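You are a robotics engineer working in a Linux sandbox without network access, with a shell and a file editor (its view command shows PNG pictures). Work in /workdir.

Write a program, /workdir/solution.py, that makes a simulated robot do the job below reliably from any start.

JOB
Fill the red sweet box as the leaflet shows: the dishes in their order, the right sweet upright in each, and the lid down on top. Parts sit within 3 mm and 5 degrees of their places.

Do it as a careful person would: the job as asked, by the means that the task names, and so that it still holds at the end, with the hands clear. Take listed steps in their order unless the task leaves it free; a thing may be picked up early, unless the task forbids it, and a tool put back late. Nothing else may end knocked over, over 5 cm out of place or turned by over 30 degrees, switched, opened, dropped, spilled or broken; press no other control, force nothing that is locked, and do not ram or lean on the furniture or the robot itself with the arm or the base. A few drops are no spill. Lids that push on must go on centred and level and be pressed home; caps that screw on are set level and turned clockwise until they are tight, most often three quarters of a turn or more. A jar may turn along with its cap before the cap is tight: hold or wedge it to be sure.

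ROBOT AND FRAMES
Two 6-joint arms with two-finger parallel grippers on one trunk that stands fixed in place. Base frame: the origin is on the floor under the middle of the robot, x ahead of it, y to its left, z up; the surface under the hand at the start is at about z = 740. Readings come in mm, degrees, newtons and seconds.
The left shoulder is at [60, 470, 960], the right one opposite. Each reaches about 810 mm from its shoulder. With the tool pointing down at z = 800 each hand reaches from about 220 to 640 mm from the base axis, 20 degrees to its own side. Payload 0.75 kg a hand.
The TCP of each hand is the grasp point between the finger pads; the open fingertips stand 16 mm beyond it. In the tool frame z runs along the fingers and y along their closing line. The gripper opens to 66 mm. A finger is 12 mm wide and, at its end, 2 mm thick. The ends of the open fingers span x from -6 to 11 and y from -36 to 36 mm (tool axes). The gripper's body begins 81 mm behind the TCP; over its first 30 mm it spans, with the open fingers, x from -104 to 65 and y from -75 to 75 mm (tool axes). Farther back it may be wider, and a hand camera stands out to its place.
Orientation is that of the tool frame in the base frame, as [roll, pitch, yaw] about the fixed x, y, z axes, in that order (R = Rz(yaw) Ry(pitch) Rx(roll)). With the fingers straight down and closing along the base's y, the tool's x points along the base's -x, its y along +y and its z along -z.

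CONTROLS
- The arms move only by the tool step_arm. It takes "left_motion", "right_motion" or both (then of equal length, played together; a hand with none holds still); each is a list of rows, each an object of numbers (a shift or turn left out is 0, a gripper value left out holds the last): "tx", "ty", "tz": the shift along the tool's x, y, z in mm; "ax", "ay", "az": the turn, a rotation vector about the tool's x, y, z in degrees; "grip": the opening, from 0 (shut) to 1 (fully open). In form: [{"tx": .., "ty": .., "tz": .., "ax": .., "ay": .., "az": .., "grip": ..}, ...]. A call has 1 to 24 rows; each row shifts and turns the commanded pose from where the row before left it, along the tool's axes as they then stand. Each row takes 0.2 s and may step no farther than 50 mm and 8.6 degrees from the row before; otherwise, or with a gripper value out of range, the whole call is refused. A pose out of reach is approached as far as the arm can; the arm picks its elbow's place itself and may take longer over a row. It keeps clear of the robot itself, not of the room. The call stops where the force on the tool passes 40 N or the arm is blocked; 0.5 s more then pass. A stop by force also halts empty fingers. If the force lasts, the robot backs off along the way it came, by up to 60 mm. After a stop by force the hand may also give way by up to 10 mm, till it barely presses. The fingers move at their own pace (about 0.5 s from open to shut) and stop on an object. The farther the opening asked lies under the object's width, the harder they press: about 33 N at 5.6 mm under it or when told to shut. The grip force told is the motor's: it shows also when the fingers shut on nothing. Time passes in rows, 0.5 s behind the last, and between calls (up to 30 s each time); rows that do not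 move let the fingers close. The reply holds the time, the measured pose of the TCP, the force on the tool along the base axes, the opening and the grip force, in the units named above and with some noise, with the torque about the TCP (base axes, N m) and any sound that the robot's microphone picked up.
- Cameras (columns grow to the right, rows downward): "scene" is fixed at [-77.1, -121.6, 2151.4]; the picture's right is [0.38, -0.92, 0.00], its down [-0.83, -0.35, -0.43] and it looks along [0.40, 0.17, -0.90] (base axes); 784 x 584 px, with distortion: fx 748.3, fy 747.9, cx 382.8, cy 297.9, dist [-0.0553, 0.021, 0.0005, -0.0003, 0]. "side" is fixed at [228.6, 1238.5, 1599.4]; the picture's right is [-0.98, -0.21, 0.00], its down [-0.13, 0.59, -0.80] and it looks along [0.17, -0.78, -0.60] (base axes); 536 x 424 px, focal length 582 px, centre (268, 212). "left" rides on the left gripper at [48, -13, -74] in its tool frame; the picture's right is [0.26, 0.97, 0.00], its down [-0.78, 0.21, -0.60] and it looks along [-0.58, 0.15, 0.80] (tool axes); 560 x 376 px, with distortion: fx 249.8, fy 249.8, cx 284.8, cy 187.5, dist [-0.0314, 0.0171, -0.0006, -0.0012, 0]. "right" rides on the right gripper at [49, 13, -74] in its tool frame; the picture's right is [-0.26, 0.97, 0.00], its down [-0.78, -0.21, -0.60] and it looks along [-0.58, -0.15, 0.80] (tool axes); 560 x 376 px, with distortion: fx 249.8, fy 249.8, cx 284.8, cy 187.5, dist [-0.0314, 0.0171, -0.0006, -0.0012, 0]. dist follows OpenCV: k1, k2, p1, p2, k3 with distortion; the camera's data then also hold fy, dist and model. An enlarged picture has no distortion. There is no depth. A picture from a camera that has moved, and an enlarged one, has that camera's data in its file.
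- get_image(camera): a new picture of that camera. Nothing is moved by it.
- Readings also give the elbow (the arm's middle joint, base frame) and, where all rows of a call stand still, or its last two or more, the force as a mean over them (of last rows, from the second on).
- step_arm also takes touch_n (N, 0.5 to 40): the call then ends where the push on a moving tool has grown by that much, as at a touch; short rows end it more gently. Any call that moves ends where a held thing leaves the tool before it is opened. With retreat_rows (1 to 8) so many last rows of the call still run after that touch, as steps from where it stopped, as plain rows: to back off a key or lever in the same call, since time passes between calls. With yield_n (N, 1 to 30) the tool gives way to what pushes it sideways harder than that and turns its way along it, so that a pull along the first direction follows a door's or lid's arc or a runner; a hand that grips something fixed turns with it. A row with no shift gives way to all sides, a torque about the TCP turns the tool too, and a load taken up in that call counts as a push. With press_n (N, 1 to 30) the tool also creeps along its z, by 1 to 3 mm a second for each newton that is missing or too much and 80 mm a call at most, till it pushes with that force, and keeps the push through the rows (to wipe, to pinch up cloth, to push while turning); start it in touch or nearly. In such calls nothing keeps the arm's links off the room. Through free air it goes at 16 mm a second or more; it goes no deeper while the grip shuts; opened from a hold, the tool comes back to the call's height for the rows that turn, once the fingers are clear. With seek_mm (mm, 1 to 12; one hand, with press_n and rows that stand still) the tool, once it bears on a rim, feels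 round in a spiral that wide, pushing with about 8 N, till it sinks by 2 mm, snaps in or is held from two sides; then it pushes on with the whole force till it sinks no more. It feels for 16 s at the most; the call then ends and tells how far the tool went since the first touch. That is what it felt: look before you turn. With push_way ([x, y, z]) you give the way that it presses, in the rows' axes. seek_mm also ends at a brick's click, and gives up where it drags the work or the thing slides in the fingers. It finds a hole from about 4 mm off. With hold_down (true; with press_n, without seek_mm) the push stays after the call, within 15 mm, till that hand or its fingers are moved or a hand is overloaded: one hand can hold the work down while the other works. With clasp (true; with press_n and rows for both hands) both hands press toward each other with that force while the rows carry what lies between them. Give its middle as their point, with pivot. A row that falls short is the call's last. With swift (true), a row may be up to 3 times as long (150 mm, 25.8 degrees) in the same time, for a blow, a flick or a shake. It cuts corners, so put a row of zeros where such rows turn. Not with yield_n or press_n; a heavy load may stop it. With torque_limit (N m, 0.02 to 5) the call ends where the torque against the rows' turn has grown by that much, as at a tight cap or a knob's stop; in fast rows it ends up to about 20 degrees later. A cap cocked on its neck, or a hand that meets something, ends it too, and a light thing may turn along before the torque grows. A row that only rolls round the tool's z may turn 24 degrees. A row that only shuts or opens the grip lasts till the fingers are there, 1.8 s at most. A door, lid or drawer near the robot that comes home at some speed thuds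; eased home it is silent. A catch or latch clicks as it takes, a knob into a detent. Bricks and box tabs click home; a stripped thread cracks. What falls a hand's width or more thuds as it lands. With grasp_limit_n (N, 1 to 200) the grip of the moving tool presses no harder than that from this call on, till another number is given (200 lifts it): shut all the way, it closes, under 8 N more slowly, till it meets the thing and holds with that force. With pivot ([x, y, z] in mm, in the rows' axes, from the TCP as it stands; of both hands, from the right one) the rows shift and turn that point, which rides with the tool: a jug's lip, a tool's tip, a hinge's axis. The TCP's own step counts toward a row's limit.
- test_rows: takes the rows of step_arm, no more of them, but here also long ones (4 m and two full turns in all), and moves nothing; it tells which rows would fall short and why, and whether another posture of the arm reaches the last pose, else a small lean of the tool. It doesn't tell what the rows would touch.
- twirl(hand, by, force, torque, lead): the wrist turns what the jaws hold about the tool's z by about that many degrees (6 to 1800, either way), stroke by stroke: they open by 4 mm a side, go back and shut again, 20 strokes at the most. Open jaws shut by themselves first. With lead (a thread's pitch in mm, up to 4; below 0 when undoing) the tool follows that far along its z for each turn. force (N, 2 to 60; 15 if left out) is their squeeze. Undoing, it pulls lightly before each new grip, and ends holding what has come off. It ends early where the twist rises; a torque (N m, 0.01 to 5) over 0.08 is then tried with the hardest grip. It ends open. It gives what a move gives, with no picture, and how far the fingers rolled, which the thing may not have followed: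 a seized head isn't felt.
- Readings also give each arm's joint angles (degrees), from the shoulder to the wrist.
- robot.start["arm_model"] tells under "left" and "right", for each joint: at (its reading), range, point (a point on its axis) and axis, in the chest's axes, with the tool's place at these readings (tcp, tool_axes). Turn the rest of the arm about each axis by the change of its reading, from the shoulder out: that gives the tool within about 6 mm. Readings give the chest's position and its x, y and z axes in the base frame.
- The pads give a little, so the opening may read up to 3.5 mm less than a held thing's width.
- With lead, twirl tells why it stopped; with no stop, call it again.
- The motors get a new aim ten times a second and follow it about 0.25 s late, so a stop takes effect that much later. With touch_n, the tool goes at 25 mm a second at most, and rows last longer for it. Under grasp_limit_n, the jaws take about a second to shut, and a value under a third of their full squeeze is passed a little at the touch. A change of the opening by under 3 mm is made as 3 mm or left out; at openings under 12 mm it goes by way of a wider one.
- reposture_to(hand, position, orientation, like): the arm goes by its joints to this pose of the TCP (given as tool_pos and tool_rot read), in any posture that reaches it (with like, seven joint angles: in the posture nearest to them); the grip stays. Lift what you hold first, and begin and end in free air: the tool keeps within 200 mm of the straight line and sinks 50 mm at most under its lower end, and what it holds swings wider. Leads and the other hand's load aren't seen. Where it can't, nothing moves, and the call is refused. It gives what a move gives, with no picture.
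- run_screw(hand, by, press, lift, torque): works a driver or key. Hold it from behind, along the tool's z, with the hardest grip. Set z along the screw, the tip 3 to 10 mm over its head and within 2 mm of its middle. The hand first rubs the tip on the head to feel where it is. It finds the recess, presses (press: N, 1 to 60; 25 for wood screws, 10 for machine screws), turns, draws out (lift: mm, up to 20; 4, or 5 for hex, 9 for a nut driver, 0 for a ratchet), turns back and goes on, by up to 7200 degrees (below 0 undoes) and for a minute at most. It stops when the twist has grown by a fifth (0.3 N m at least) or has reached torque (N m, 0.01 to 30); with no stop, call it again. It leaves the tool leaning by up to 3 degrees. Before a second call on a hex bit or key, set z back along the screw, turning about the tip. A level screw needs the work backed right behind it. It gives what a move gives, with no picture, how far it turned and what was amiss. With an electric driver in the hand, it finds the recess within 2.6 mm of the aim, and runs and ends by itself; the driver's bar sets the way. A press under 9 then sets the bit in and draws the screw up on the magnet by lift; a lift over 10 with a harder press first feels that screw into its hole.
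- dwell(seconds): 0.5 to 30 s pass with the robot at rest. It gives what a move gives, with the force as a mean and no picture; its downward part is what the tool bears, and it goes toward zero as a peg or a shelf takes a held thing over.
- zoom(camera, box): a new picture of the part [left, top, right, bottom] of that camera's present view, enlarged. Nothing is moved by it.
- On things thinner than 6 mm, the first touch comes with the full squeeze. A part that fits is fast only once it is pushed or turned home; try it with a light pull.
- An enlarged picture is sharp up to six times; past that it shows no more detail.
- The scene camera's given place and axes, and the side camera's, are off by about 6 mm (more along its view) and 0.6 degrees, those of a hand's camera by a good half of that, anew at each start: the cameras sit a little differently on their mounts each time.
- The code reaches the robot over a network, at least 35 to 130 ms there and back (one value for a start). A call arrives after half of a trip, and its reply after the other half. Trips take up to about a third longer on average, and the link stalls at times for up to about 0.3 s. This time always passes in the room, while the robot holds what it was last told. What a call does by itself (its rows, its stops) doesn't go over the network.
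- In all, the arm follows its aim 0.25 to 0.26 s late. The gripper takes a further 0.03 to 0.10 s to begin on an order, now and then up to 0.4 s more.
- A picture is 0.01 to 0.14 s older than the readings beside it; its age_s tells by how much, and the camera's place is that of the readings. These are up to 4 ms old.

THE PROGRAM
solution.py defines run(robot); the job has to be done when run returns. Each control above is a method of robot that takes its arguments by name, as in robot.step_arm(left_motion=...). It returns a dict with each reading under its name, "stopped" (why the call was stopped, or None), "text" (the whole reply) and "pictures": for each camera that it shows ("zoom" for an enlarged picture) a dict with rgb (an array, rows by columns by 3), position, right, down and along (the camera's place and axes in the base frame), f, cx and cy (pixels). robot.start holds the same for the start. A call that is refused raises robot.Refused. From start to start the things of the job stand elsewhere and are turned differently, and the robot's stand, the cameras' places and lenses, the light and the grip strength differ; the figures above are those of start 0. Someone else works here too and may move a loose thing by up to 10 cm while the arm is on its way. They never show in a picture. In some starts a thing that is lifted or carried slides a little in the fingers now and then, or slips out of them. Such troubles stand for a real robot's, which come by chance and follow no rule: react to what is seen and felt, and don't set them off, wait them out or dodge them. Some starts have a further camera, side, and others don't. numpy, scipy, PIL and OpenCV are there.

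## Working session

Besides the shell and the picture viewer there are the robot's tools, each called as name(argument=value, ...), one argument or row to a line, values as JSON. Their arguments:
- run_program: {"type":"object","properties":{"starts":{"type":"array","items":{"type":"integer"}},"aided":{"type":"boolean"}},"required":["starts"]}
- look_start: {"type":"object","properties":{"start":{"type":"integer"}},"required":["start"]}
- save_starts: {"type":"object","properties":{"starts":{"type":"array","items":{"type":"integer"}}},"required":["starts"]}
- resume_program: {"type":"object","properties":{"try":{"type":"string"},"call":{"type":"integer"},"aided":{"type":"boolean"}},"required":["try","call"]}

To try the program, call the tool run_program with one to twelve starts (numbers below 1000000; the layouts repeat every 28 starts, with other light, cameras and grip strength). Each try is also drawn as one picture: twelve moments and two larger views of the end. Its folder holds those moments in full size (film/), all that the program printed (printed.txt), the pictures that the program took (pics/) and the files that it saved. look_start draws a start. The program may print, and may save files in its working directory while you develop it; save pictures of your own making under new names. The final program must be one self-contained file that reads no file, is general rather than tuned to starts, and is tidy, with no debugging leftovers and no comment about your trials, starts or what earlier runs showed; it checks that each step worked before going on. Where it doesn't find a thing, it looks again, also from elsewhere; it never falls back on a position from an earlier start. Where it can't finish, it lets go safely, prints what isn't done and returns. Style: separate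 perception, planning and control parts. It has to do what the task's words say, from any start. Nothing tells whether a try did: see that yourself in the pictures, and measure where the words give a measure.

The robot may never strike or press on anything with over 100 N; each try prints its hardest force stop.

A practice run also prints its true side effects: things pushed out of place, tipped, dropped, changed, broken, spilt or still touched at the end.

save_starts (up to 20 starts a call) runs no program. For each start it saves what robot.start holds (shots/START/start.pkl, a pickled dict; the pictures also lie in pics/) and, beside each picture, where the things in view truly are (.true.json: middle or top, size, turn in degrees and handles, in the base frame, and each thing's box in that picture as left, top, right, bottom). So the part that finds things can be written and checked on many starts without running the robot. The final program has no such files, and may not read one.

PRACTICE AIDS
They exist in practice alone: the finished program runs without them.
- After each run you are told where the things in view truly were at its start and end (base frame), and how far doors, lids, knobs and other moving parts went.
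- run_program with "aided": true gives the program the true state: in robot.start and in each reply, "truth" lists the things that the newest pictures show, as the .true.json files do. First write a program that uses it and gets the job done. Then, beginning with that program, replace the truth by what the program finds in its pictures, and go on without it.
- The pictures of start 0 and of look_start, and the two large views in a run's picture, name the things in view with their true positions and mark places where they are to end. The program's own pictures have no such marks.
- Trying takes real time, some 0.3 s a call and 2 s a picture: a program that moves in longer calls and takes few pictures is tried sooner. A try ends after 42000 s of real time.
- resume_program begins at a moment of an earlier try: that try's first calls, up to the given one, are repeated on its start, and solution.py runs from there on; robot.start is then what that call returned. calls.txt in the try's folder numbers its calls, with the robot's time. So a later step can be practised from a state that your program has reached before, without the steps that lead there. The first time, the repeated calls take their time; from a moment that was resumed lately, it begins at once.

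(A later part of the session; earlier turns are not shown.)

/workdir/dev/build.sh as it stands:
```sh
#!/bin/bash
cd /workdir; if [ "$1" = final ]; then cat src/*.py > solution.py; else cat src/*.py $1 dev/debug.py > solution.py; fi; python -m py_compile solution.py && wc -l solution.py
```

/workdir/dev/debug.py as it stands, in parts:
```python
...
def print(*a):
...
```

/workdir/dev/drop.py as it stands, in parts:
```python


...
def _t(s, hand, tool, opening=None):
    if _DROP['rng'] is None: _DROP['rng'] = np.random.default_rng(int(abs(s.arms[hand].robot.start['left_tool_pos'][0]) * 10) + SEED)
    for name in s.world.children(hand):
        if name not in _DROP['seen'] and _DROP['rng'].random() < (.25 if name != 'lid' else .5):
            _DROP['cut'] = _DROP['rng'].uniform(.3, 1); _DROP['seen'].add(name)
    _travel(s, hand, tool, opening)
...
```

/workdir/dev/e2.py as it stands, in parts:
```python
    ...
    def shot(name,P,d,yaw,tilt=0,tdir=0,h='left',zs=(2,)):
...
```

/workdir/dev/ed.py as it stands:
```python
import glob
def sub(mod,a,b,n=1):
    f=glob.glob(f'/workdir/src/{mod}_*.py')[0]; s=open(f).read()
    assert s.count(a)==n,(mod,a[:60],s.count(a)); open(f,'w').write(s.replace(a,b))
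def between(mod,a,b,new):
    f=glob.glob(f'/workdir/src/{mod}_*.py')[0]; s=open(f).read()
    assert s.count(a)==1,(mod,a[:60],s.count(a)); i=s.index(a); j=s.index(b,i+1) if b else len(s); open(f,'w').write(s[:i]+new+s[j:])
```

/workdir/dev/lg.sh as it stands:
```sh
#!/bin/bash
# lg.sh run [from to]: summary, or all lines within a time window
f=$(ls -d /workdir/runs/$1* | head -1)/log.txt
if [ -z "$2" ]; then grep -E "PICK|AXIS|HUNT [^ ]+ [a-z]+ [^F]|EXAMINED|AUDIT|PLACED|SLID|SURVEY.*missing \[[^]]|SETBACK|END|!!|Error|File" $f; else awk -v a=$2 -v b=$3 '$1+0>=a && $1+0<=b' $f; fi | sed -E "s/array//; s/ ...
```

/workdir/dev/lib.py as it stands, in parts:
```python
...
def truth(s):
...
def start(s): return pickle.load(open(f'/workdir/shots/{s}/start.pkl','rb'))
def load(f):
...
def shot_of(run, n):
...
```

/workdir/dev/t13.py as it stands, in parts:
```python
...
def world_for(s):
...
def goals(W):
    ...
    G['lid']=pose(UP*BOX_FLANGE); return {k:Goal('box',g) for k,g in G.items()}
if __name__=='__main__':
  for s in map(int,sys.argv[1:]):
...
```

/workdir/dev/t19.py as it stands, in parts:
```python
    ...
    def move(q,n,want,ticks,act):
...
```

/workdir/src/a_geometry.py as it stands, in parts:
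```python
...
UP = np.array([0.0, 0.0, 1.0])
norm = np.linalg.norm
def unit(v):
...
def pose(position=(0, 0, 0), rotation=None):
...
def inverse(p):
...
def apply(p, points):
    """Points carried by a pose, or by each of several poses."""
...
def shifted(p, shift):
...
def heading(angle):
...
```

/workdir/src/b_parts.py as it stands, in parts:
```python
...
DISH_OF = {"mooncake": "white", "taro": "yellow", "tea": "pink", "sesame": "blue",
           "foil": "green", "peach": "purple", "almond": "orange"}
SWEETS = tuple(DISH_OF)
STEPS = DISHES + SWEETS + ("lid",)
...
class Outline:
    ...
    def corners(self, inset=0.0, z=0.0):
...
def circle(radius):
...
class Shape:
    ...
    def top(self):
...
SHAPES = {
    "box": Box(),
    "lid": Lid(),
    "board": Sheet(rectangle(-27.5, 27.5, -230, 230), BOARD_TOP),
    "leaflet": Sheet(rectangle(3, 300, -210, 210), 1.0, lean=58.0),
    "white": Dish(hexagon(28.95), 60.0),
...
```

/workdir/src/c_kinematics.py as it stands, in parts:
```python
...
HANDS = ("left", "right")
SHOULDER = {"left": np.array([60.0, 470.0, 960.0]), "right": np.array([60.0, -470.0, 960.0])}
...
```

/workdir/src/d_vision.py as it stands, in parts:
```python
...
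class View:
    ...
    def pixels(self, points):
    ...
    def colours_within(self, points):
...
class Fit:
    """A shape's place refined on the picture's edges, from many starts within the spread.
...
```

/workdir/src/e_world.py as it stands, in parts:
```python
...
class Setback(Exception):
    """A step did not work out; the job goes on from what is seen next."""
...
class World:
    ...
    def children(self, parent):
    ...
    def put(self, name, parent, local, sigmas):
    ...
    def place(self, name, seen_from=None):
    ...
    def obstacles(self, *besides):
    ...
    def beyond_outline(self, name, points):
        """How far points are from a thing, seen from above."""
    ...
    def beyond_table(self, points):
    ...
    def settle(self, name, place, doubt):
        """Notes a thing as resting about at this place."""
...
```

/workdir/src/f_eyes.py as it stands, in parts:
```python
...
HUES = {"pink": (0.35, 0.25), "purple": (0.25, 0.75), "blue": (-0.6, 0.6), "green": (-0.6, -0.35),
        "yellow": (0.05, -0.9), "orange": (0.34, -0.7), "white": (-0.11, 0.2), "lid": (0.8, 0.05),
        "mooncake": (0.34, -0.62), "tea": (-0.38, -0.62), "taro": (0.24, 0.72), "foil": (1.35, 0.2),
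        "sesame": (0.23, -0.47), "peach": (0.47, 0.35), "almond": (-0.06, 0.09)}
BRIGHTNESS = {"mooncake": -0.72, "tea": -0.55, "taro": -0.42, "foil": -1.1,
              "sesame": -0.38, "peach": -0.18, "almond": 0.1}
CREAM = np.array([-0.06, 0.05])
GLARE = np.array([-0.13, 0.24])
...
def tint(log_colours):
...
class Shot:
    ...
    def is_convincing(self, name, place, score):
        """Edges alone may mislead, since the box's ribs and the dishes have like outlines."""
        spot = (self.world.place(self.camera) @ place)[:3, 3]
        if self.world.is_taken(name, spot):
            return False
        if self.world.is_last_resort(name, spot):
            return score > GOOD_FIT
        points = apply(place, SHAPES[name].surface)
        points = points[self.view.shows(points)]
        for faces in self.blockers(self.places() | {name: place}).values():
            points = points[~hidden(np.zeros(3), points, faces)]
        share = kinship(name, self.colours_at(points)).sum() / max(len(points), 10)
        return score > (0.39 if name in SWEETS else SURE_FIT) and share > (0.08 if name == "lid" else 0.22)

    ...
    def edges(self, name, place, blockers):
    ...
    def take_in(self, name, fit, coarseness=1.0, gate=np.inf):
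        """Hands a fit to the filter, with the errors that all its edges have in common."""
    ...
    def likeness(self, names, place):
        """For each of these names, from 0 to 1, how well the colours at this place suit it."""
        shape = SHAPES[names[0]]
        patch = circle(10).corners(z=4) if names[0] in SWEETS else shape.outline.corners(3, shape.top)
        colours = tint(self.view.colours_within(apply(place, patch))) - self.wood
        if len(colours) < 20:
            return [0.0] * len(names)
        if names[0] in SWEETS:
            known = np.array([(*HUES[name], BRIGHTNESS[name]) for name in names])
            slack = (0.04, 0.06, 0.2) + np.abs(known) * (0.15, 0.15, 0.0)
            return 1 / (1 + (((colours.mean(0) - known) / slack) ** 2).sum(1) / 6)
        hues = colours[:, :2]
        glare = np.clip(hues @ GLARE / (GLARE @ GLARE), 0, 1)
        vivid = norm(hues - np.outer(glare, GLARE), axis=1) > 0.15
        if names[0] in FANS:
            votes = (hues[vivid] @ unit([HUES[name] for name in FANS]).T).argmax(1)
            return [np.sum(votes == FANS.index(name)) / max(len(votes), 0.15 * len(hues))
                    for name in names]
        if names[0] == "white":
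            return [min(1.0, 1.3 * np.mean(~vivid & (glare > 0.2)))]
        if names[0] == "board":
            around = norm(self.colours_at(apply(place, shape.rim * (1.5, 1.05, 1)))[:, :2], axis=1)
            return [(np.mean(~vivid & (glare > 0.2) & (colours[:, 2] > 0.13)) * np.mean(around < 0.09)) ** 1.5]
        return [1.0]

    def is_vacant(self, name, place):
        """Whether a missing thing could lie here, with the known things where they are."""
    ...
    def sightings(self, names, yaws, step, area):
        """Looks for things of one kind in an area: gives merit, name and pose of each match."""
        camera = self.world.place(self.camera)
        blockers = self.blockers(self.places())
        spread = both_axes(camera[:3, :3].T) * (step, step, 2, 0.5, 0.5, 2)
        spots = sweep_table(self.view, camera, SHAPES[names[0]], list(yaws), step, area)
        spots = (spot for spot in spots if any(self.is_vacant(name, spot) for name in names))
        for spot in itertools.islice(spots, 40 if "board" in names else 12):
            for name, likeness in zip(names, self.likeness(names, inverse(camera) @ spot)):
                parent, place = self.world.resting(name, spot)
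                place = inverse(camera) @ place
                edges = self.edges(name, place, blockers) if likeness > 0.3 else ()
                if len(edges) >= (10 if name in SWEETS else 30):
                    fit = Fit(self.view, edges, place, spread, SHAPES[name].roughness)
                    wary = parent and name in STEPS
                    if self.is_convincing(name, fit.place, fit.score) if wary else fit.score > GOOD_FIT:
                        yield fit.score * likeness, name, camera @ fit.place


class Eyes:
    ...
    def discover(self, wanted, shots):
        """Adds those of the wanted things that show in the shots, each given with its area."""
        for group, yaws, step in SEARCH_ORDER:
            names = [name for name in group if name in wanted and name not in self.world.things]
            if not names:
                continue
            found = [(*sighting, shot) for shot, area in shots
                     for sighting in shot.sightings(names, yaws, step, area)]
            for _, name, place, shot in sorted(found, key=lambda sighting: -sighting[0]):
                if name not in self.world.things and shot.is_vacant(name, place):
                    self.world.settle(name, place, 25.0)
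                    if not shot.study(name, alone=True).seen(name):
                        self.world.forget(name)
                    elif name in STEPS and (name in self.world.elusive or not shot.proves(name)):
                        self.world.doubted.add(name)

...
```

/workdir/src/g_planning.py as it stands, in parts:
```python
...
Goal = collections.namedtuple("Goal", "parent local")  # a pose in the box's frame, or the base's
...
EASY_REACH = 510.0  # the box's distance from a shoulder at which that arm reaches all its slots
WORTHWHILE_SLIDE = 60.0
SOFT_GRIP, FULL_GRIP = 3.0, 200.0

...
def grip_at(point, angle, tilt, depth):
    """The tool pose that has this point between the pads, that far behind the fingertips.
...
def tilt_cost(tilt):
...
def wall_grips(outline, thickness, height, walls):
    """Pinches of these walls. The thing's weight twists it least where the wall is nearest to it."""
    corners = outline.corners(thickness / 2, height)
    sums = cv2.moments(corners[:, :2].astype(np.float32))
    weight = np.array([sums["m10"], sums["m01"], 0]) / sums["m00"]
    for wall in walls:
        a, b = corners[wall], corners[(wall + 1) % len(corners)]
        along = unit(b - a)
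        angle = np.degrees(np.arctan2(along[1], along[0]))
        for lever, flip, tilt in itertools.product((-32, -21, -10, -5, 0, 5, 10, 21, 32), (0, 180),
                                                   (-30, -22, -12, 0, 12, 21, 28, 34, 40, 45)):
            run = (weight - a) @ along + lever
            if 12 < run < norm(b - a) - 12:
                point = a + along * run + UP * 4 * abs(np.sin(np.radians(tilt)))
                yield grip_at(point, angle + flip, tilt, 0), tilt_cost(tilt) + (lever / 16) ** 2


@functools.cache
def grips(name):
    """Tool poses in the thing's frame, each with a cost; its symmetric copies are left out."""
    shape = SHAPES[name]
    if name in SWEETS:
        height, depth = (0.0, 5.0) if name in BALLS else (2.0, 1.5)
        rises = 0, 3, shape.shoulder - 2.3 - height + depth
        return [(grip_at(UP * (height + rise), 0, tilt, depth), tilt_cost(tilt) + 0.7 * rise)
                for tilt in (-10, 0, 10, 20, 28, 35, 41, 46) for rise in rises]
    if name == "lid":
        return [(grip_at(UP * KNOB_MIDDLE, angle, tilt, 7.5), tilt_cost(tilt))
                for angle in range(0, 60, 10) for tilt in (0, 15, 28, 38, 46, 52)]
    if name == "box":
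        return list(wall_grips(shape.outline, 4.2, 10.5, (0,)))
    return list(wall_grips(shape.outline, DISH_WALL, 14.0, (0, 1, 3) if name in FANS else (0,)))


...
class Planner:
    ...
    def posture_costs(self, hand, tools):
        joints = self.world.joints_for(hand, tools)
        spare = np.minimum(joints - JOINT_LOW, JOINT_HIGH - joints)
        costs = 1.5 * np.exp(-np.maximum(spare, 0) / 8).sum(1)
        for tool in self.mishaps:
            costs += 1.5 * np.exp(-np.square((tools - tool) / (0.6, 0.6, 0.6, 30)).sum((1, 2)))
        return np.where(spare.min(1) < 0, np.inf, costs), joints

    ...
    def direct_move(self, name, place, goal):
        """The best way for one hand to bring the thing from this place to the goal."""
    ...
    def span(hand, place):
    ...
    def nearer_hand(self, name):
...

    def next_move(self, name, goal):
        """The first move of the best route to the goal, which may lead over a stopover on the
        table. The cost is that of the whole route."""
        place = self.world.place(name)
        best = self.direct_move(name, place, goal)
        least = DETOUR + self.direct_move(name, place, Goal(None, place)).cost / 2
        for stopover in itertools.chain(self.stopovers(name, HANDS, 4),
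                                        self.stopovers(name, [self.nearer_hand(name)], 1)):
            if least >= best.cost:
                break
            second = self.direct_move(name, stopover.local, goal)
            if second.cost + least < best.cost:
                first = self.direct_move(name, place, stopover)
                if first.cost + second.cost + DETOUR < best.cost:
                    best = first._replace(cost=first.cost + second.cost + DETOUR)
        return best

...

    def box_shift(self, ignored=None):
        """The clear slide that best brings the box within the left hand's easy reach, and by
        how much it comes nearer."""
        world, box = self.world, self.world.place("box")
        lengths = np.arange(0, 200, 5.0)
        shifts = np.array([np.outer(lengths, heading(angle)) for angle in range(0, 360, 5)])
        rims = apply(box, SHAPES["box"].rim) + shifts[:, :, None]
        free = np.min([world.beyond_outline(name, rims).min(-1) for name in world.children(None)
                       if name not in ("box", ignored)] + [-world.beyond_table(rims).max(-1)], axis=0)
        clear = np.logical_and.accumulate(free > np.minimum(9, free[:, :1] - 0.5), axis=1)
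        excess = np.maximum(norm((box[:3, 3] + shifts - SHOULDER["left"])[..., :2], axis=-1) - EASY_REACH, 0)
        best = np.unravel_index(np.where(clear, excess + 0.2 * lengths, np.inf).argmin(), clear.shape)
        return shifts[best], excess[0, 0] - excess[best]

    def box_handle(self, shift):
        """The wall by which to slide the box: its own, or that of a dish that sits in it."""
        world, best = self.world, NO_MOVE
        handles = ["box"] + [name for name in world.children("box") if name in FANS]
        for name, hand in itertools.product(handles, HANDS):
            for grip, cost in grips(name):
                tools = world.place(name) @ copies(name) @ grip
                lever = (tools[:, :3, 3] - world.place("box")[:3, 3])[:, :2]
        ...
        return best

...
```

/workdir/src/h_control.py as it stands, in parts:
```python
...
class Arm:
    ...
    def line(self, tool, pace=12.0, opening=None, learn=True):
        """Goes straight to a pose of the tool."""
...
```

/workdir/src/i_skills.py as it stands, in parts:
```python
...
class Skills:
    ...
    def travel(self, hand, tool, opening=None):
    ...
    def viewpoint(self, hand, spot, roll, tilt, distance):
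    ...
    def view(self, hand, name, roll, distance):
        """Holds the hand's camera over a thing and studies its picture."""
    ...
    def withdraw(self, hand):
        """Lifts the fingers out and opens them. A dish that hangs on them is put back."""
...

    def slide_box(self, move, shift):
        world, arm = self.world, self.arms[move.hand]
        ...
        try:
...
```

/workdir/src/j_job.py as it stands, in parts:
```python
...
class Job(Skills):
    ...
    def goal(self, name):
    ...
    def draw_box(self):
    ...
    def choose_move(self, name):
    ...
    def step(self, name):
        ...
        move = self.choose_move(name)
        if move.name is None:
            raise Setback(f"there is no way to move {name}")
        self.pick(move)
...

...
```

```bash
cd /workdir/dev && nproc && cat > t53.py <<'E'
from t13 import *
from multiprocessing import Pool
def one(a):
    s,k=a; rng=np.random.default_rng(s); out=[]
    for ang in (-75,-45,-15,15,45,75):
      for d in (45,85):
        W=world_for(s); P=Planner(W); p=W.place(k); h=P.nearer_hand(k); o=(p[:3,3]-SHOULDER[h]); a0=np.degrees(np.arctan2(o[1],o[0]))
        q=shifted(p,heading(a0+ang)*d); rim=apply(q,SHAPES[k].rim)
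        for j in STEPS[:STEPS.index(k)]:
            if j in W.things: W.put(j,*goals(W)[j],[1]*6)
        if min(W.beyond_outline(o,rim).min() for o in W.obstacles(k,'box'))<10 or W.beyond_table(rim).max()>-5: continue
        W.put(k,None,q,[1]*6)
        c=P.direct_move(k,q,Goal(None,shifted(q,-heading(a0)*150+UP*60))).cost
        out.append(f"{min(P.span(h,q) for h in HANDS):.0f}:{c:.0f}")
    return f"{s} {k} "+' '.join(out)
jobs=[(s,k) for s in range(20) for k,t in truth(s).items() if k in STEPS and min(norm((np.array(t['centre'])-x)[:2]) for x in SHOULDER.values())>630]
with Pool(4) as p:
    for l in p.imap(one,jobs): print(l,flush=True)
E
time python t53.py
```

```text
2
0 mooncake 732:inf 745:inf 751:inf 781:inf 751:inf 765:inf 732:inf 732:inf
1 green 653:2 667:2 673:2 703:4 684:3 684:3 673:2 653:2
1 purple 702:5 716:12 722:12 752:inf 733:19 771:inf 733:19 771:inf 722:12 752:inf 702:6 716:11
2 purple 704:6 718:9 724:22 754:inf 735:inf 773:inf 735:inf 773:inf 724:31 754:inf 704:6 718:27
3 green 684:4 704:6 715:8 754:inf 715:11 754:inf 704:8 734:24 684:4 698:8
4 purple 724:9 743:28 754:inf 793:inf 754:inf 793:inf 743:28 773:inf 724:10 737:24
4 tea 708:4 688:3 702:4
5 mooncake 687:4 698:5 698:inf 737:inf 687:3 668:2
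6 green 667:3 681:4 687:4 717:26 698:5 736:26 698:5 687:10
6 purple 685:3 699:4 705:5 735:22 716:7 755:inf 716:8 755:inf 705:6 735:24 685:4 699:5
8 lid 647:3 661:3 667:4 697:5 678:4 716:6 678:4 716:6 667:4 697:5 647:3
10 lid 697:5 710:6 716:6 746:inf 727:6 766:inf 727:6 766:inf 716:6 697:5
11 green 681:3 695:4 700:5 731:17 712:6 750:inf 712:6 750:inf 700:4 731:16 681:3
11 purple 652:2 666:3 671:3 701:5 682:3 721:24 682:4 721:24 671:4 701:6 652:3
15 purple 708:9 722:16 728:inf 758:inf 739:inf 777:inf 739:inf 777:inf 728:inf 758:inf 708:16 722:inf
16 purple 688:4 702:6 707:6 737:inf 718:26 757:inf 718:11 757:inf 707:6 737:24 688:4 702:5
17 green 645:2 659:4 664:4 694:7 675:4 675:4 714:23 664:3 694:6 645:2
17 purple 718:5 731:10 737:9 767:inf 748:21 787:inf 748:20 787:inf 737:11 767:30 718:5 731:8
real	0m38.178s
user	1m14.280s
sys	0m0.210s
```

```bash
cd /workdir && dev/lg.sh 020_start41 877 950 | cut -c1-150 | grep -v "line z"; dev/lg.sh 020_start30 1065 1125 | cut -c1-150 | grep -v "line z"; cat src/d_vision.py | sed -n '/^def sweep_table/,/^def /p'
```

```text
 877.5 c680 SETBACK INJECTED DROP
 880.6 c681 grip 0 {grasp_limit_n: 3.0} -> 0.0 22.8
 886.2 c701 SURVEY p348 missing []
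 895.0 c703 p349 l box61 blue69 green61 orange65 pink72 purple66 white66 board63 mooncake64 sesame61
 895.0 c703 HUNT p349 foil False TRUE [338, 159, 754] 118 32.0
 895.0 c704 p350 l box79 green96 blue86 sesame83
 900.2 c706 p351 l box58 blue58 green60 orange55 yellow66 lid69 purple57 pink62 white69 leaflet81 board65 sesame64 mooncake51 tea43
 900.2 c706 HUNT p351 foil [404.9, 117.5, 766.7], 0, 0 TRUE [338, 159, 754] 118 32.0
 900.2 c707 p352 l box77 blue84 green72 foil71 sesame80
 905.5 c709 p353 l box61 blue64 orange60 green63 purple69 yellow62 white78 board69 mooncake52 foil70 sesame65 taro46
 905.5 c710 p354 l box73 blue74 mooncake52 sesame78 foil80
 908.6 c712 p355 l box65 blue73 orange67 green68 purple64 yellow59 pink62 white72 leaflet93 board87 sesame69 foil67 mooncake52 taro43 tea46
 908.6 c713 p356 l box80 blue82 orange91 sesame78 foil78
 912.5 c715 p357 l box59 green63 blue59 orange59 yellow60 lid67 pink65 purple61 white68 board57 mooncake48 sesame64 foil72 taro54 tea49 peach74
 912.5 c716 p358 l box78 blue77 white85 mooncake82 sesame81 foil82
 916.3 c718 p359 l box62 blue71 green60 orange63 purple71 white62 board70 mooncake62 sesame69 foil65
 916.3 c719 p360 l box81 blue84 orange79 sesame86 foil85
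 916.3 c719 SETBACK foil is not where it was
 920.2 c738 SURVEY p378 missing []
 928.6 c740 p379 l box62 green65 blue67 orange65 pink69 purple66 white65 board61 mooncake65 sesame64
 928.6 c740 HUNT p379 foil [405.6, 118.2, 767.3], 0, 0 TRUE [338, 159, 754] 118 32.0
 928.6 c741 p380 l box80 blue80 foil83 sesame86
 934.0 c743 p381 l box60 blue68 green66 orange53 lid64 yellow65 purple56 pink64 white69 leaflet81 board68 foil58 sesame53 mooncake55 tea44
 934.0 c743 HUNT p381 foil False TRUE [338, 159, 754] 118 32.0
 934.0 c744 p382 l box76 blue83 green63 sesame84 foil79
 939.2 c746 p383 l box62 blue66 orange60 green63 purple68 yellow63 white78 board69 mooncake57 sesame69 foil69 taro47
 939.2 c747 p384 l box73 blue74 mooncake52 sesame78 foil79
 942.3 c749 p385 l box66 blue72 orange68 green69 purple63 yellow59 pink63 white74 leaflet93 board87 sesame63 foil65 mooncake50 taro44 tea48
 942.3 c750 p386 l box80 blue83 sesame77 foil79
 946.0 c752 p387 l box59 green61 blue58 yellow60 orange59 lid69 pink67 purple59 white67 board57 mooncake51 sesame62 foil70 taro56 tea48 peach71
 946.0 c753 p388 l box78 blue76 white84 mooncake80 sesame78 foil81
 949.8 c755 p389 l box64 blue74 green60 orange64 purple70 white67 board69 mooncake63 sesame66 foil67
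 949.8 c756 p390 l box77 blue79 orange80 sesame85 foil89
 949.8 c756 SETBACK foil is not where it was
1065.6 c755 SETBACK INJECTED DROP
1068.6 c756 grip 0 {grasp_limit_n: 3.0} -> 0.0 25.6
1075.7 c776 SURVEY p391 missing []
1087.3 c778 p392 l box68 pink68 purple57 yellow76 orange74 green79 blue80 white71 peach82 tea68 mooncake59 taro58 sesame63
1087.3 c779 p393 l box81 pink81 white88 peach77 tea80 mooncake81
1091.6 c781 p394 l box64 yellow69 pink69 purple62 orange65 white84 mooncake62 taro71 peach76 tea61
1091.6 c782 p395 l box83 yellow83 pink79 purple91 peach73 tea78
1095.8 c784 p396 l box66 pink69 yellow71 purple65 lid81 green78 orange65 white81 board72 peach69 tea70 mooncake59 taro66 foil86
1095.8 c785 p397 l box86 pink86 peach78 tea81 mooncake71
1099.2 c787 p398 l box72 yellow67 pink80 purple65 blue77 orange61 lid77 white85 leaflet88 mooncake64 peach72 taro71 tea67 sesame71
1099.2 c788 p399 l box87 pink90 white93 mooncake73 peach77 tea82
1103.2 c790 p400 l box68 purple68 pink77 yellow72 green74 white85 mooncake58 peach75 tea66 taro64 foil67
1103.2 c791 p401 l box86 purple90 pink84 yellow86 peach82 tea80 taro63
1107.1 c793 p402 l box72 pink77 purple62 yellow82 orange69 green80 blue80 white79 board65 peach76 tea78 mooncake52 taro60 sesame65 foil77
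1107.1 c794 p403 l box82 pink85 purple84 white87 peach80 tea86 mooncake74
1107.1 c794 SETBACK peach is not where it was
1113.3 c813 SURVEY p421 missing []
def sweep_table(view, camera, shape, yaws, step, area):
    """Tries the shape all over an area (x0, x1, y0, y1) of the table. Gives the places that
    match better than their surroundings, the best first."""
    x0, x1, y0, y1 = area
    grid = int((y1 - y0) / step) + 1, int((x1 - x0) / step) + 1
    to_camera = inverse(camera)
    scale = view.f / (camera[2, 3] - TABLE_Z)
    near = (closeness(max(1.0, 0.7 * step * scale))[distances] for distances in view.edge_distance)
    near = [n - 0.7 * cv2.blur(n, (int(30 * scale),) * 2) for n in near]
    strides = view.lens @ to_camera[:3, [1, 0]] * step
    scores = np.zeros((len(yaws), *grid[::-1]), np.float32)
    for score, yaw in zip(scores, yaws):
        typical = to_camera @ shape.standing((x0 + x1) / 2, (y0 + y1) / 2, yaw)
        edges = shape.edges(inverse(typical)[:3, 3])
        keep = np.flatnonzero(~hidden(inverse(typical)[:3, 3], edges.middles, shape.faces))
        keep = keep[np.linspace(0, len(keep) - 1, min(len(keep), 48)).astype(int)]
        classes = view.directions(edges.moved(typical))
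        corners = apply(to_camera @ shape.standing(x0, y0, yaw), edges.middles) @ view.lens.T
        for i in keep:
            score += cv2.warpPerspective(near[classes[i]], np.c_[strides, corners[i]], grid,
                                         flags=cv2.INTER_NEAREST | cv2.WARP_INVERSE_MAP) / len(keep)
    best = scores.max(0)
    window = np.ones((int(min(shape.radius, 60) / step) | 1,) * 2, np.uint8)
    peaks = np.argwhere((best == cv2.dilate(best, window)) & (best > 0.2))
    return [shape.standing(x0 + i * step, y0 + j * step, yaws[scores[:, i, j].argmax()])
            for i, j in sorted(peaks, key=lambda peak: -best[tuple(peak)])]
```

```bash
cd /workdir/dev && python show.py 020 3 0.8 41/353 41/354 30/392 30/393 32/469 32/470 raw
```

```text
(no output)
```

View /workdir/dev/m1.png

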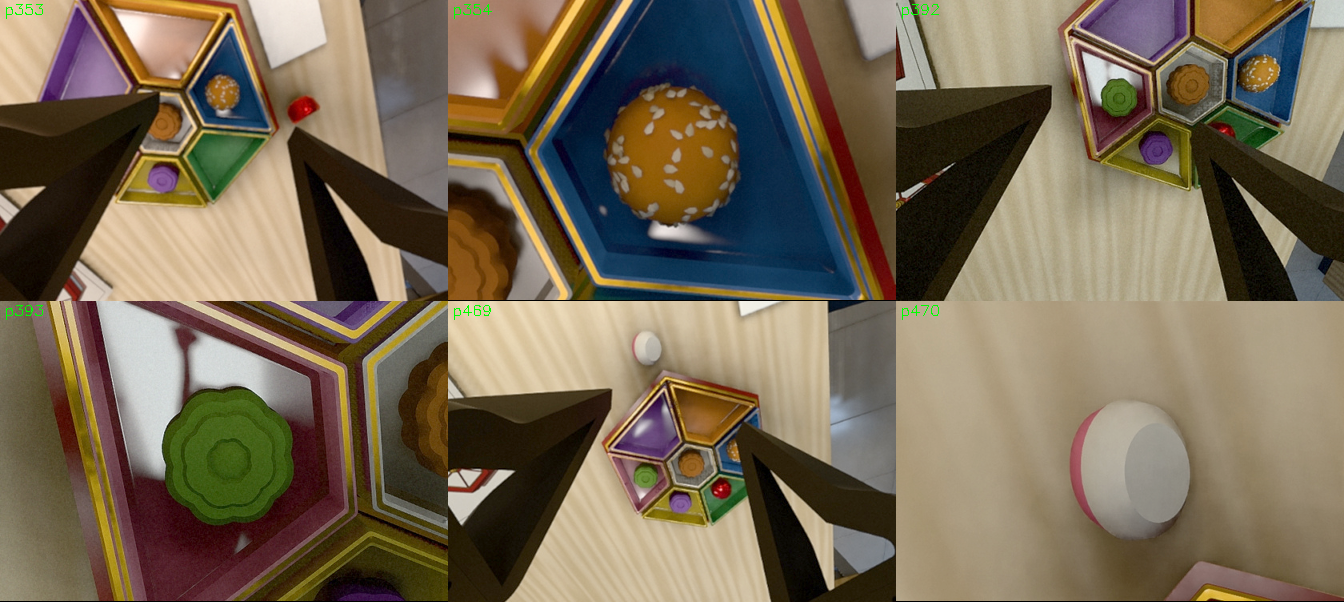

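```bash
cd /workdir/dev && cat > t54.py <<'E'
from lib import *
for run,n,k in (('020_start41',349,'foil'),('020_start41',379,'foil'),('020_start30',392,'peach'),('020_start30',422,'peach'),('020_start32',469,'peach')):
    s=shot_of(run,n); w=s.world
    print(run,n,k, w.place(k)[:3,3] if k in w.things else None, w.parents.get(k), s.meta['truth'][k]['centre'], s.meta['truth'][k]['tilt'], w.doubted, {j:w.place(j)[:3,3] for j in ('sesame','tea')})
ims=[]
for run,rng,k in (('020_start41',range(334,349),'foil'),('020_start30',range(377,392),'peach'),('020_start32',range(454,469),'peach'),('020_start36',range(296,311),'peach'),('020_start44',range(108,123),'pink')):
    best=None
    c=np.array(shot_of(run,rng[-1]+5).meta['truth'][k]['centre'],float)
    for n in rng:
        s=shot_of(run,n); p=apply(inverse(s.world.place(s.camera)),c); uv=s.view.pixels(p); d=np.min(np.r_[uv,s.view.size-uv])
        if best is None or d>best[0]: best=d,s,uv,n
    d,s,uv,n=best; print(run,n,s.view.f); im=cv2.getRectSubPix(s.view.rgb[:,:,::-1].copy(),(240,240),tuple(map(float,uv))); ims.append(im)
cv2.imwrite('m1.png',np.hstack(ims))
E
python t54.py
```

```text
020_start41 349 foil [407.81 123.47 749.  ] None [338.0, 159.0, 754.0] 118 {'peach', 'foil', 'almond'} {'sesame': array([405.47, 117.21, 761.22]), 'tea': array([528.34, 122.75, 759.05])}
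020_start41 379 foil [407.68 123.35 749.  ] None [338.0, 159.0, 754.0] 118 {'peach', 'foil', 'almond'} {'sesame': array([405.31, 117.28, 761.2 ]), 'tea': array([528.23, 123.03, 758.62])}
020_start30 392 peach [560.94 171.26 759.19] box [415.0, -99.0, 752.0] 134 {'peach', 'almond'} {'sesame': array([437.47, 168.67, 761.07]), 'tea': array([559.38, 172.39, 757.92])}
020_start30 422 peach [560.96 171.25 759.19] box [415.0, -99.0, 752.0] 134 {'peach', 'almond'} {'sesame': array([437.46, 168.64, 760.97]), 'tea': array([559.66, 172.27, 757.35])}
020_start32 469 peach None left [486.0, 41.0, 752.0] 134 {'almond'} {'sesame': array([416.24, 185.71, 760.78]), 'tea': array([540.58, 180.88, 758.07])}
020_start41 340 1396.6
020_start30 380 1463.6
020_start32 461 2328.4
020_start36 303 1628.5
020_start44 116 1314.8
```

View /workdir/dev/m1.png

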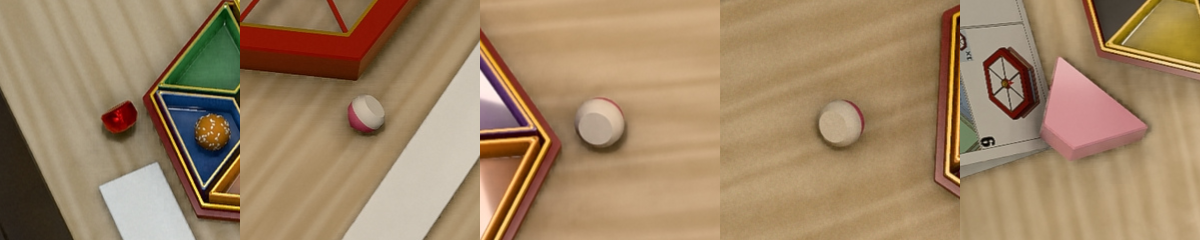

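```bash
cd /workdir/dev && cat t36.py; cat ../src/d_vision.py | sed -n '/^class Fit/,/^def /p'; python - <<'E'
import pickle
print(pickle.load(open('/workdir/shots/0/start.pkl','rb'))['arm_model']['left'].keys() )
print([j['range'] for j in pickle.load(open('/workdir/shots/0/start.pkl','rb'))['arm_model']['left']['joints']])
E
```

```text
from lib import *
import resource
run=sys.argv[1]; S=list(replay(run,range(1,17))); w=S[0].world; e=Eyes.__new__(Eyes); e.world=w; it=iter(S); print(S[3].view.size); e.shoot=lambda *a: next(it)
t=time.time(); e.survey(list(SHAPES)); print([k for k in SHAPES if k not in w.things],time.time()-t,resource.getrusage(0).ru_maxrss//1024,'MB')
class Fit:
    """A shape's place refined on the picture's edges, from many starts within the spread.
    Its score is the share of the pieces that lie on an edge; slopes and misses are the weighted
    equations for a further twist; rivals are the twists to places that match nearly as well."""

    STARTS = np.random.default_rng(0).normal(size=(150, 6)) * np.linspace(0, 1.3, 150)[:, None]

    def __init__(self, view, edges, place, spread, roughness=Shape.roughness):
        self.view, self.edges, self.place = view, edges, place
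        self.slack = max(1.0, roughness * view.f / np.median(apply(place, edges.middles)[:, 2]))
        doubt = pixel_spread(view, edges, place, spread) / self.slack
        if doubt > 9:
            self.place = place = search_place(view, edges, place, spread)
            spread, doubt = square_root(np.linalg.inv(np.linalg.inv(spread @ spread.T + 1e-4 * np.eye(6)) + np.eye(6) / 4)), 5
        slopes, offsets, weights = self.look(3 + 1.7 * doubt)
        states, _, matches = match_steps(slopes @ spread, offsets, weights, self.STARTS, (3, 2.2, 1.7, 1.5, 1.5))
        merits = matches.mean(1) - 0.006 * (states ** 2).sum(1)
        state, odds = states[merits.argmax()], np.exp((merits - merits.max()) / 0.02)
        self.rivals = spread @ (states - state).T * np.sqrt(odds / odds.sum())
        self.place = twisted(place, spread @ state)
        slopes, offsets, weights = self.look(3.5)
        (state,), (misses,), (matches,) = match_steps(
            slopes @ spread, offsets + (slopes @ spread @ state)[:, None], weights, state[None], (1.5,) * 3)
        self.place = twisted(place, spread @ state)
        trust = np.sqrt(2 * matches)
        self.slopes, self.misses, self.score = slopes * trust[:, None], misses * trust, matches.mean()

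    def look(self, reach):
        """The steps across the pieces, and how far a twist moves the pieces, in slacks."""
        edges = self.edges.moved(self.place)
        normal, offsets, weights = self.view.steps_across(edges, reach, self.slack)
        points = edges.middles
        pull = np.c_[normal, -(normal * points[:, :2]).sum(1) / points[:, 2]] * self.view.f / points[:, 2:]
        slopes = np.c_[pull, np.radians(np.cross(points - self.place[:3, 3], pull))]
        return slopes / self.slack, np.float32(offsets), np.float32(weights)


def patch_near(mask, pixel, reach):
dict_keys(['at', 'range', 'point', 'axis', 'slides', 'tcp', 'tool_axes'])Traceback (most recent call last):
  File "<stdin>", line 3, in <module>
KeyError: 'joints'
```

```bash
cd /workdir/dev && cp -r ../src src_020 && python -c "
import pickle
print(pickle.load(open('/workdir/shots/0/start.pkl','rb'))['arm_model']['left']['range'])" && cat > e.py <<'E'
from ed import *
sub('f','yield fit.score * likeness, name, camera @ fit.place','yield fit.score * likeness, name, fit')
sub('f','gives merit, name and pose of each match','gives merit, name and fit of each match')
sub('f','''            for _, name, place, shot in sorted(found, key=lambda sighting: -sighting[0]):
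                if name not in self.world.things and shot.is_vacant(name, place):
                    self.world.settle(name, place, 25.0)
''','''            for _, name, fit, shot in sorted(found, key=lambda sighting: -sighting[0]):
                place = self.world.place(shot.camera) @ fit.place
                if name not in self.world.things and shot.is_vacant(name, place):
                    self.world.settle(name, place, 25.0)
                    if name in SWEETS:
                        shot.take_in(name, fit, coarseness=6.0)
''')
sub('g','''        costs = 1.5 * np.exp(-np.maximum(spare, 0) / 8).sum(1)
''','''        costs = np.where(spare > 0, 1.5 * np.exp(-np.abs(spare) / 8), 7 - 3 * spare).sum(1)
''')
sub('g','np.where(spare.min(1) < 0, np.inf, costs)','np.where(spare.min(1) < -STRAIN, np.inf, costs)')
sub('g','''WORTHWHILE_SLIDE = 60.0
''','''STRAIN = 2.0        # how far a joint may pass its usual range where nothing else reaches
WORTHWHILE_SLIDE = 60.0
''')
sub('g','''        return [(grip_at(UP * (height + rise), 0, tilt, depth), tilt_cost(tilt) + 0.7 * rise)
                for tilt in (-10, 0, 10, 20, 28, 35, 41, 46) for rise in rises]
''','''        leans = [(tilt, 0) for tilt in (-10, 0, 10, 20, 28, 35, 41, 46)] + [(42, 5), (46, 5)]
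        return [(grip_at(np.r_[short, 0, height + rise], 0, tilt, depth), tilt_cost(tilt) + 0.7 * rise + short)
                for tilt, short in leans for rise in rises]
''')
E
python e.py && python t53.py | cut -c1-130; cat > t55.py <<'E'
from lib import *
for run,n,k in (('020_start41',340,'foil'),('020_start30',380,'peach'),('020_start32',461,'peach'),('020_start36',303,'peach')):
    s=shot_of(run,n); w=s.world; T=shot_of(run,n+20).meta['truth']; 
    for kk in (k,'almond'):
        c=np.array(T[kk]['centre'],float)+np.r_[w.place('box')[:2,3]-T['box']['centre'][:2],0]
        place=inverse(w.place(s.camera))@pose(c)
        col=tint(s.view.colours_within(apply(place,circle(10).corners(z=4))))-s.wood
        f=Fit(s.view,s.edges(kk,place,{}),place,np.diag((2,2,2,.5,.5,2)),.7)
        print(run,kk,col.mean(0),np.array(s.likeness(SWEETS,place)),round(f.score,2))
E
python t55.py
```

```text
[[-175.0, 175.0], [-104.0, 70.0], [0.0, 0.0], [2.0, 178.0], [-175.0, 175.0], [-105.0, 126.0], [-175.0, 175.0]]
0 mooncake 732:inf 745:inf 751:inf 781:inf 751:inf 765:inf 732:11 732:inf
1 green 653:2 667:2 673:2 703:4 684:3 684:3 673:2 653:2
1 purple 702:5 716:12 722:12 752:inf 733:19 771:inf 733:19 771:inf 722:12 752:inf 702:6 716:11
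2 purple 704:6 718:9 724:22 754:inf 735:inf 773:inf 735:39 773:inf 724:31 754:inf 704:6 718:17
3 green 684:4 704:6 715:8 754:41 715:11 754:inf 704:8 734:24 684:4 698:8
4 purple 724:9 743:28 754:inf 793:inf 754:inf 793:inf 743:28 773:inf 724:10 737:24
4 tea 708:4 688:3 702:4
5 mooncake 687:4 698:5 698:inf 737:inf 687:3 668:2
6 green 667:3 681:4 687:4 717:20 698:5 736:26 698:5 687:10
6 purple 685:3 699:4 705:5 735:22 716:7 755:inf 716:8 755:inf 705:6 735:24 685:4 699:5
8 lid 647:3 661:3 667:4 697:5 678:4 716:6 678:4 716:6 667:4 697:5 647:3
10 lid 697:5 710:6 716:6 746:15 727:6 766:inf 727:6 766:inf 716:6 697:5
11 green 681:3 695:4 700:5 731:17 712:6 750:39 712:6 750:41 700:4 731:16 681:3
11 purple 652:2 666:3 671:3 701:5 682:3 721:21 682:4 721:21 671:4 701:6 652:3
15 purple 708:9 722:16 728:35 758:inf 739:inf 777:inf 739:inf 777:inf 728:inf 758:inf 708:16 722:inf
16 purple 688:4 702:6 707:6 737:37 718:20 757:inf 718:11 757:38 707:6 737:24 688:4 702:5
17 green 645:2 659:4 664:4 694:7 675:4 675:4 714:23 664:3 694:6 645:2
17 purple 718:5 731:10 737:9 767:37 748:21 787:inf 748:20 787:inf 737:11 767:30 718:5 731:8
020_start41 foil [ 1.35  0.14 -1.25] [0.04 0.02 0.02 0.02 0.85 0.06 0.01] 0.55
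numpy/_core/fromnumeric.py:3860: RuntimeWarning: Mean of empty slice.
  return _methods._mean(a, axis=axis, dtype=dtype,
numpy/_core/_methods.py:144: RuntimeWarning: invalid value encountered in scalar divide
  ret = ret.dtype.type(ret / rcount)
/workdir/src/d_vision.py:126: RuntimeWarning: Mean of empty slice.
  return np.sqrt(np.square(moved).sum((0, 2)).mean())
Traceback (most recent call last):
  File "/workdir/dev/t55.py", line 8, in <module>
    f=Fit(s.view,s.edges(kk,place,{}),place,np.diag((2,2,2,.5,.5,2)),.7)
  File "/workdir/src/d_vision.py", line 186, in __init__
    slopes, offsets, weights = self.look(3 + 1.7 * doubt)
                               ~~~~~~~~~^^^^^^^^^^^^^^^^^
  File "/workdir/src/d_vision.py", line 202, in look
    normal, offsets, weights = self.view.steps_across(edges, reach, self.slack)
                               ~~~~~~~~~~~~~~~~~~~~~~^^^^^^^^^^^^^^^^^^^^^^^^^^
  File "/workdir/src/d_vision.py", line 89, in steps_across
    across, along = np.arange(-reach - 1, reach + 1.01, 0.5), np.linspace(0.08, 0.92, 9)
                    ~~~~~~~~~^^^^^^^^^^^^^^^^^^^^^^^^^^^^^^^
ValueError: arange: cannot compute length
```

```bash
cd /workdir/dev && cat > e.py <<'E'
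from ed import *
sub('g','(-30, -22, -12, 0, 12, 21, 28, 34, 40, 45)','(-50, -40, -30, -22, -12, 0, 12, 21, 28, 34, 40, 45)')
sub('g','for tilt in (-10, 0, 10, 20, 28, 35, 41, 46)] + [(42, 5), (46, 5)]','for tilt in (-10, 0, 10, 20, 28, 35, 41, 46, -40, -50)] + [(42, 5), (46, 5)]')
E
python e.py && python t53.py | cut -c1-130 | grep -E "purple|moon"; sed -i "s/for kk in (k,'almond')/for kk in (k,)/" t55.py; python t55.py
```

```text
0 mooncake 732:inf 745:inf 751:inf 781:inf 751:inf 765:inf 732:11 732:34
1 purple 702:5 716:12 722:12 752:inf 733:19 771:inf 733:19 771:inf 722:12 752:48 702:6 716:11
2 purple 704:6 718:9 724:22 754:inf 735:inf 773:inf 735:39 773:inf 724:31 754:inf 704:6 718:17
4 purple 724:9 743:28 754:50 793:inf 754:50 793:inf 743:28 773:inf 724:10 737:24
5 mooncake 687:4 698:5 698:inf 737:26 687:3 668:2
6 purple 685:3 699:4 705:5 735:22 716:7 755:52 716:8 755:inf 705:6 735:24 685:4 699:5
11 purple 652:2 666:3 671:3 701:5 682:3 721:16 682:4 721:21 671:4 701:6 652:3
15 purple 708:9 722:16 728:35 758:inf 739:inf 777:inf 739:inf 777:inf 728:inf 758:inf 708:16 722:inf
16 purple 688:4 702:6 707:6 737:37 718:20 757:inf 718:11 757:38 707:6 737:24 688:4 702:5
17 purple 718:5 731:10 737:9 767:37 748:21 787:inf 748:20 787:inf 737:11 767:30 718:5 731:8
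020_start41 foil [ 1.35  0.14 -1.25] [0.04 0.02 0.02 0.02 0.85 0.06 0.01] 0.55
020_start30 peach [0.11 0.21 0.04] [0.11 0.26 0.09 0.15 0.09 0.31 0.29] 0.53
020_start32 peach [-0.06  0.13  0.12] [0.09 0.14 0.12 0.12 0.08 0.17 0.95] 0.71
020_start36 peach [-0.05  0.12  0.14] [0.09 0.15 0.11 0.13 0.08 0.17 0.96] 0.54
```

```bash
cd /workdir/dev && cat > e.py <<'E'
from ed import *
sub('g','''                point = a + along * run + UP * 4 * abs(np.sin(np.radians(tilt)))
                yield grip_at(point, angle + flip, tilt, 0), tilt_cost(tilt) + (lever / 16) ** 2
''','''                point = a + along * run + UP * 4 * abs(np.sin(np.radians(tilt)))
                cost = tilt_cost(tilt) + (lever / 16) ** 2
                for rise in (0, 4) if abs(tilt) > 30 else (0,):
                    yield grip_at(point + UP * rise, angle + flip, tilt, 0), cost + rise
''')
E
python e.py && python t53.py | cut -c1-130 | grep -E "purple"
```

```text
1 purple 702:5 716:10 722:12 752:inf 733:14 771:inf 733:18 771:inf 722:11 752:45 702:6 716:10
2 purple 704:6 718:9 724:13 754:inf 735:54 773:inf 735:29 773:inf 724:17 754:inf 704:6 718:17
4 purple 724:9 743:25 754:50 793:inf 754:50 793:inf 743:26 773:inf 724:10 737:18
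6 purple 685:3 699:4 705:5 735:13 716:7 755:52 716:8 755:54 705:6 735:18 685:4 699:5
11 purple 652:2 666:3 671:3 701:5 682:3 721:14 682:4 721:19 671:4 701:6 652:3
15 purple 708:9 722:12 728:27 758:inf 739:inf 777:inf 739:inf 777:inf 728:inf 758:inf 708:12 722:inf
16 purple 688:4 702:6 707:6 737:35 718:17 757:inf 718:10 757:36 707:6 737:23 688:4 702:5
17 purple 718:5 731:10 737:9 767:37 748:13 787:inf 748:13 787:inf 737:10 767:30 718:5 731:8
```

```bash
cd /workdir/dev && cat > e.py <<'E'
from ed import *
between('g','    def box_shift(self','    def box_handle','''    def clear_shift(self, name, hand, reach, ignored=None):
        """The clear slide that best brings a thing within that reach of a hand, and by how much
        it comes nearer."""
        world, place = self.world, self.world.place(name)
        lengths = np.arange(0, 200, 5.0)
        shifts = np.array([np.outer(lengths, heading(angle)) for angle in range(0, 360, 5)])
        rims = apply(place, SHAPES[name].rim) + shifts[:, :, None]
        free = np.min([world.beyond_outline(other, rims).min(-1) for other in world.children(None)
                       if other not in (name, ignored)] + [-world.beyond_table(rims).max(-1)], axis=0)
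        clear = np.logical_and.accumulate(free > np.minimum(9, free[:, :1] - 0.5), axis=1)
        excess = np.maximum(norm((place[:3, 3] + shifts - SHOULDER[hand])[..., :2], axis=-1) - reach, 0)
        best = np.unravel_index(np.where(clear, excess + 0.2 * lengths, np.inf).argmin(), clear.shape)
        return shifts[best], excess[0, 0] - excess[best]

    def box_shift(self, ignored=None):
        return self.clear_shift("box", "left", EASY_REACH, ignored)

''')
sub('g','''STRAIN = 2.0 ''','''LID_REACH = 670.0   # the lid's distance from a shoulder at which its knob is easy to grip
STRAIN = 2.0 ''')
sub('i','''    def slide_box(self, move, shift):''','''    def draw_lid(self):
        """Draws the lid nearer, with the shut fingertips pressed on its top."""
        hand = self.planner.nearer_hand("lid")
        arm, place = self.arms[hand], self.world.place("lid")
        shift = self.planner.clear_shift("lid", hand, LID_REACH)[0]
        tool = self.viewpoint(hand, place[:3, 3] + unit(shift) * 68 + UP * SHAPES["lid"].top, 0, -36, 0)
        self.travel(hand, shifted(tool, UP * 45), 0)
        arm.settle(shifted(tool, UP * 4), 2.0)
        self.world.settle("lid", shifted(place, shift), 8.0)
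        for way in (0, shift):
            arm.line(shifted(tool, way - UP * 12), pace=6, learn=False)
        self.withdraw(hand)

    def slide_box(self, move, shift):''')
sub('j','''        if move.name is None:
            raise Setback(f"there is no way''','''        if name == "lid" and move.cost > 12 and self.planner.remoteness(name) > LID_REACH + 40:
            return self.draw_lid()
        if move.name is None:
            raise Setback(f"there is no way''')
sub('g','''    def next_move(self, name, goal):''','''    def remoteness(self, name):
        return self.span(self.nearer_hand(name), self.world.place(name))

    def next_move(self, name, goal):''')
sub('f','''            return 1 / (1 + (((colours.mean(0) - known) / slack) ** 2).sum(1) / 6)
''','''            likeness = dict(zip(SWEETS, 1 / (1 + (((colours.mean(0) - known) / slack) ** 2).sum(1) / 6)))
            likeness["peach"] += 0.35 * likeness["almond"]  # its underside is as pale
            return [likeness[name] for name in names]
''')
sub('f','known = np.array([(*HUES[name], BRIGHTNESS[name]) for name in names])','known = np.array([(*HUES[name], BRIGHTNESS[name]) for name in SWEETS])')
sub('f','share > (0.08 if name == "lid" else 0.22)','share > LEAST_COLOURED.get(name, 0.22)')
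sub('f','''CREAM = np''','''LEAST_COLOURED = {"lid": 0.08, "peach": 0.04}  # of things that may show little of their colour
CREAM = np''')
E
python e.py; cat > t56.py <<'E'
from t13 import *
from multiprocessing import Pool
def one(a):
    s,ang,d=a
    W=world_for(s); J=Job.__new__(Job); J.world=W; P=J.planner=Planner(W)
    q=shifted(W.place('box'),heading(ang)*d); rim=apply(q,SHAPES['box'].rim)
    if min(W.beyond_outline(o,rim).min() for o in W.obstacles('box'))<8: return None
    W.nodes['box'].local=q; L=[f"{s} {ang} D={[int(P.span(h,q)) for h in HANDS]}"]
    def slide(m,sh):
        W.nodes['box'].local=shifted(W.place('box'),sh); L.append(f"[{m.name}{m.cost:.0f}>{P.span('left',W.place('box')):.0f}]")
    J.slide_box=slide; bad=False
    for k,g in goals(W).items():
        if k not in W.things or P.span('left',W.place('box'))<540: W.put(k,*g,[1]*6); continue
        for i in range(5):
            if k!='lid': J.draw_box()
            m=J.choose_move(k)
            if m.hand is None: L.append(k+'XXX'); W.put(k,*g,[1]*6); break
            if m.cost>12: L.append(f"{k}{m.cost:.0f}")
            W.put(m.name,*m.goal,[1]*6)
            if m.goal.parent: break
    return ' '.join(L)
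if __name__=='__main__':
  with Pool(2) as p:
    for l in p.imap(one,[(s,a,85) for s in (1,3,4,6,8,9,11,15,16,17,18) for a in (-60,-20,20)]):
        if l: print(l,flush=True)
E
OMP_NUM_THREADS=1 timeout 560 python t56.py
```

```text
1 -60 D=[741, 653] [box5>616] [box1>509]
1 -20 D=[737, 710] [box4>618] [box1>508]
3 -60 D=[707, 753] [box3>566] [box2>510]
4 -60 D=[722, 662] [box4>595] [box2>508]
8 -60 D=[740, 747] [box6>590] [box2>511]
8 -20 D=[743, 804] [box6>590] [box2>510]
9 -60 D=[711, 713] [box4>572] [box2>510]
9 -20 D=[712, 770] [box3>568] [box2>509]
11 20 D=[697, 725] [box2>600] [box2>526]
15 -60 D=[719, 620] [box5>591] [box1>508]
16 -60 D=[727, 657] [box5>595] [box2>510]
17 -60 D=[769, 630] [box5>655] [box2>556] [green1>509]
18 -20 D=[700, 725] [box4>556] [box1>509]
```

```bash
cd /workdir/dev && sed -e "s/if name not in _DROP\['seen'\] and _DROP\['rng'\].random() < (.25 if name != 'lid' else .5):/if name in SWEETS and _N[name] < 2 and tilt_of(s.world.place(name)) < 30 and norm((tool - s.arms[hand].tool)[:3, 3]) > 90:/; s/_DROP\['seen'\].add(name)/_N[name] += 1/; s/uniform(.3, 1)/uniform(.55, 1)/" drop.py > topple.py && cat >> topple.py <<'E'
_N = collections.Counter(); _undone = Job.undone
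def _u(s):
    k = int(abs(s.arms['left'].robot.start['left_tool_pos'][0]) * 10) % 3
    only = ['foil', 'peach', ('sesame', 'almond', 'tea')[k]]; only += [DISH_OF[n] for n in only]
    return [n for n in _undone(s) if n in only]
Job.undone = _u
E
cd .. && dev/build.sh
```

```text
2605 solution.py
```

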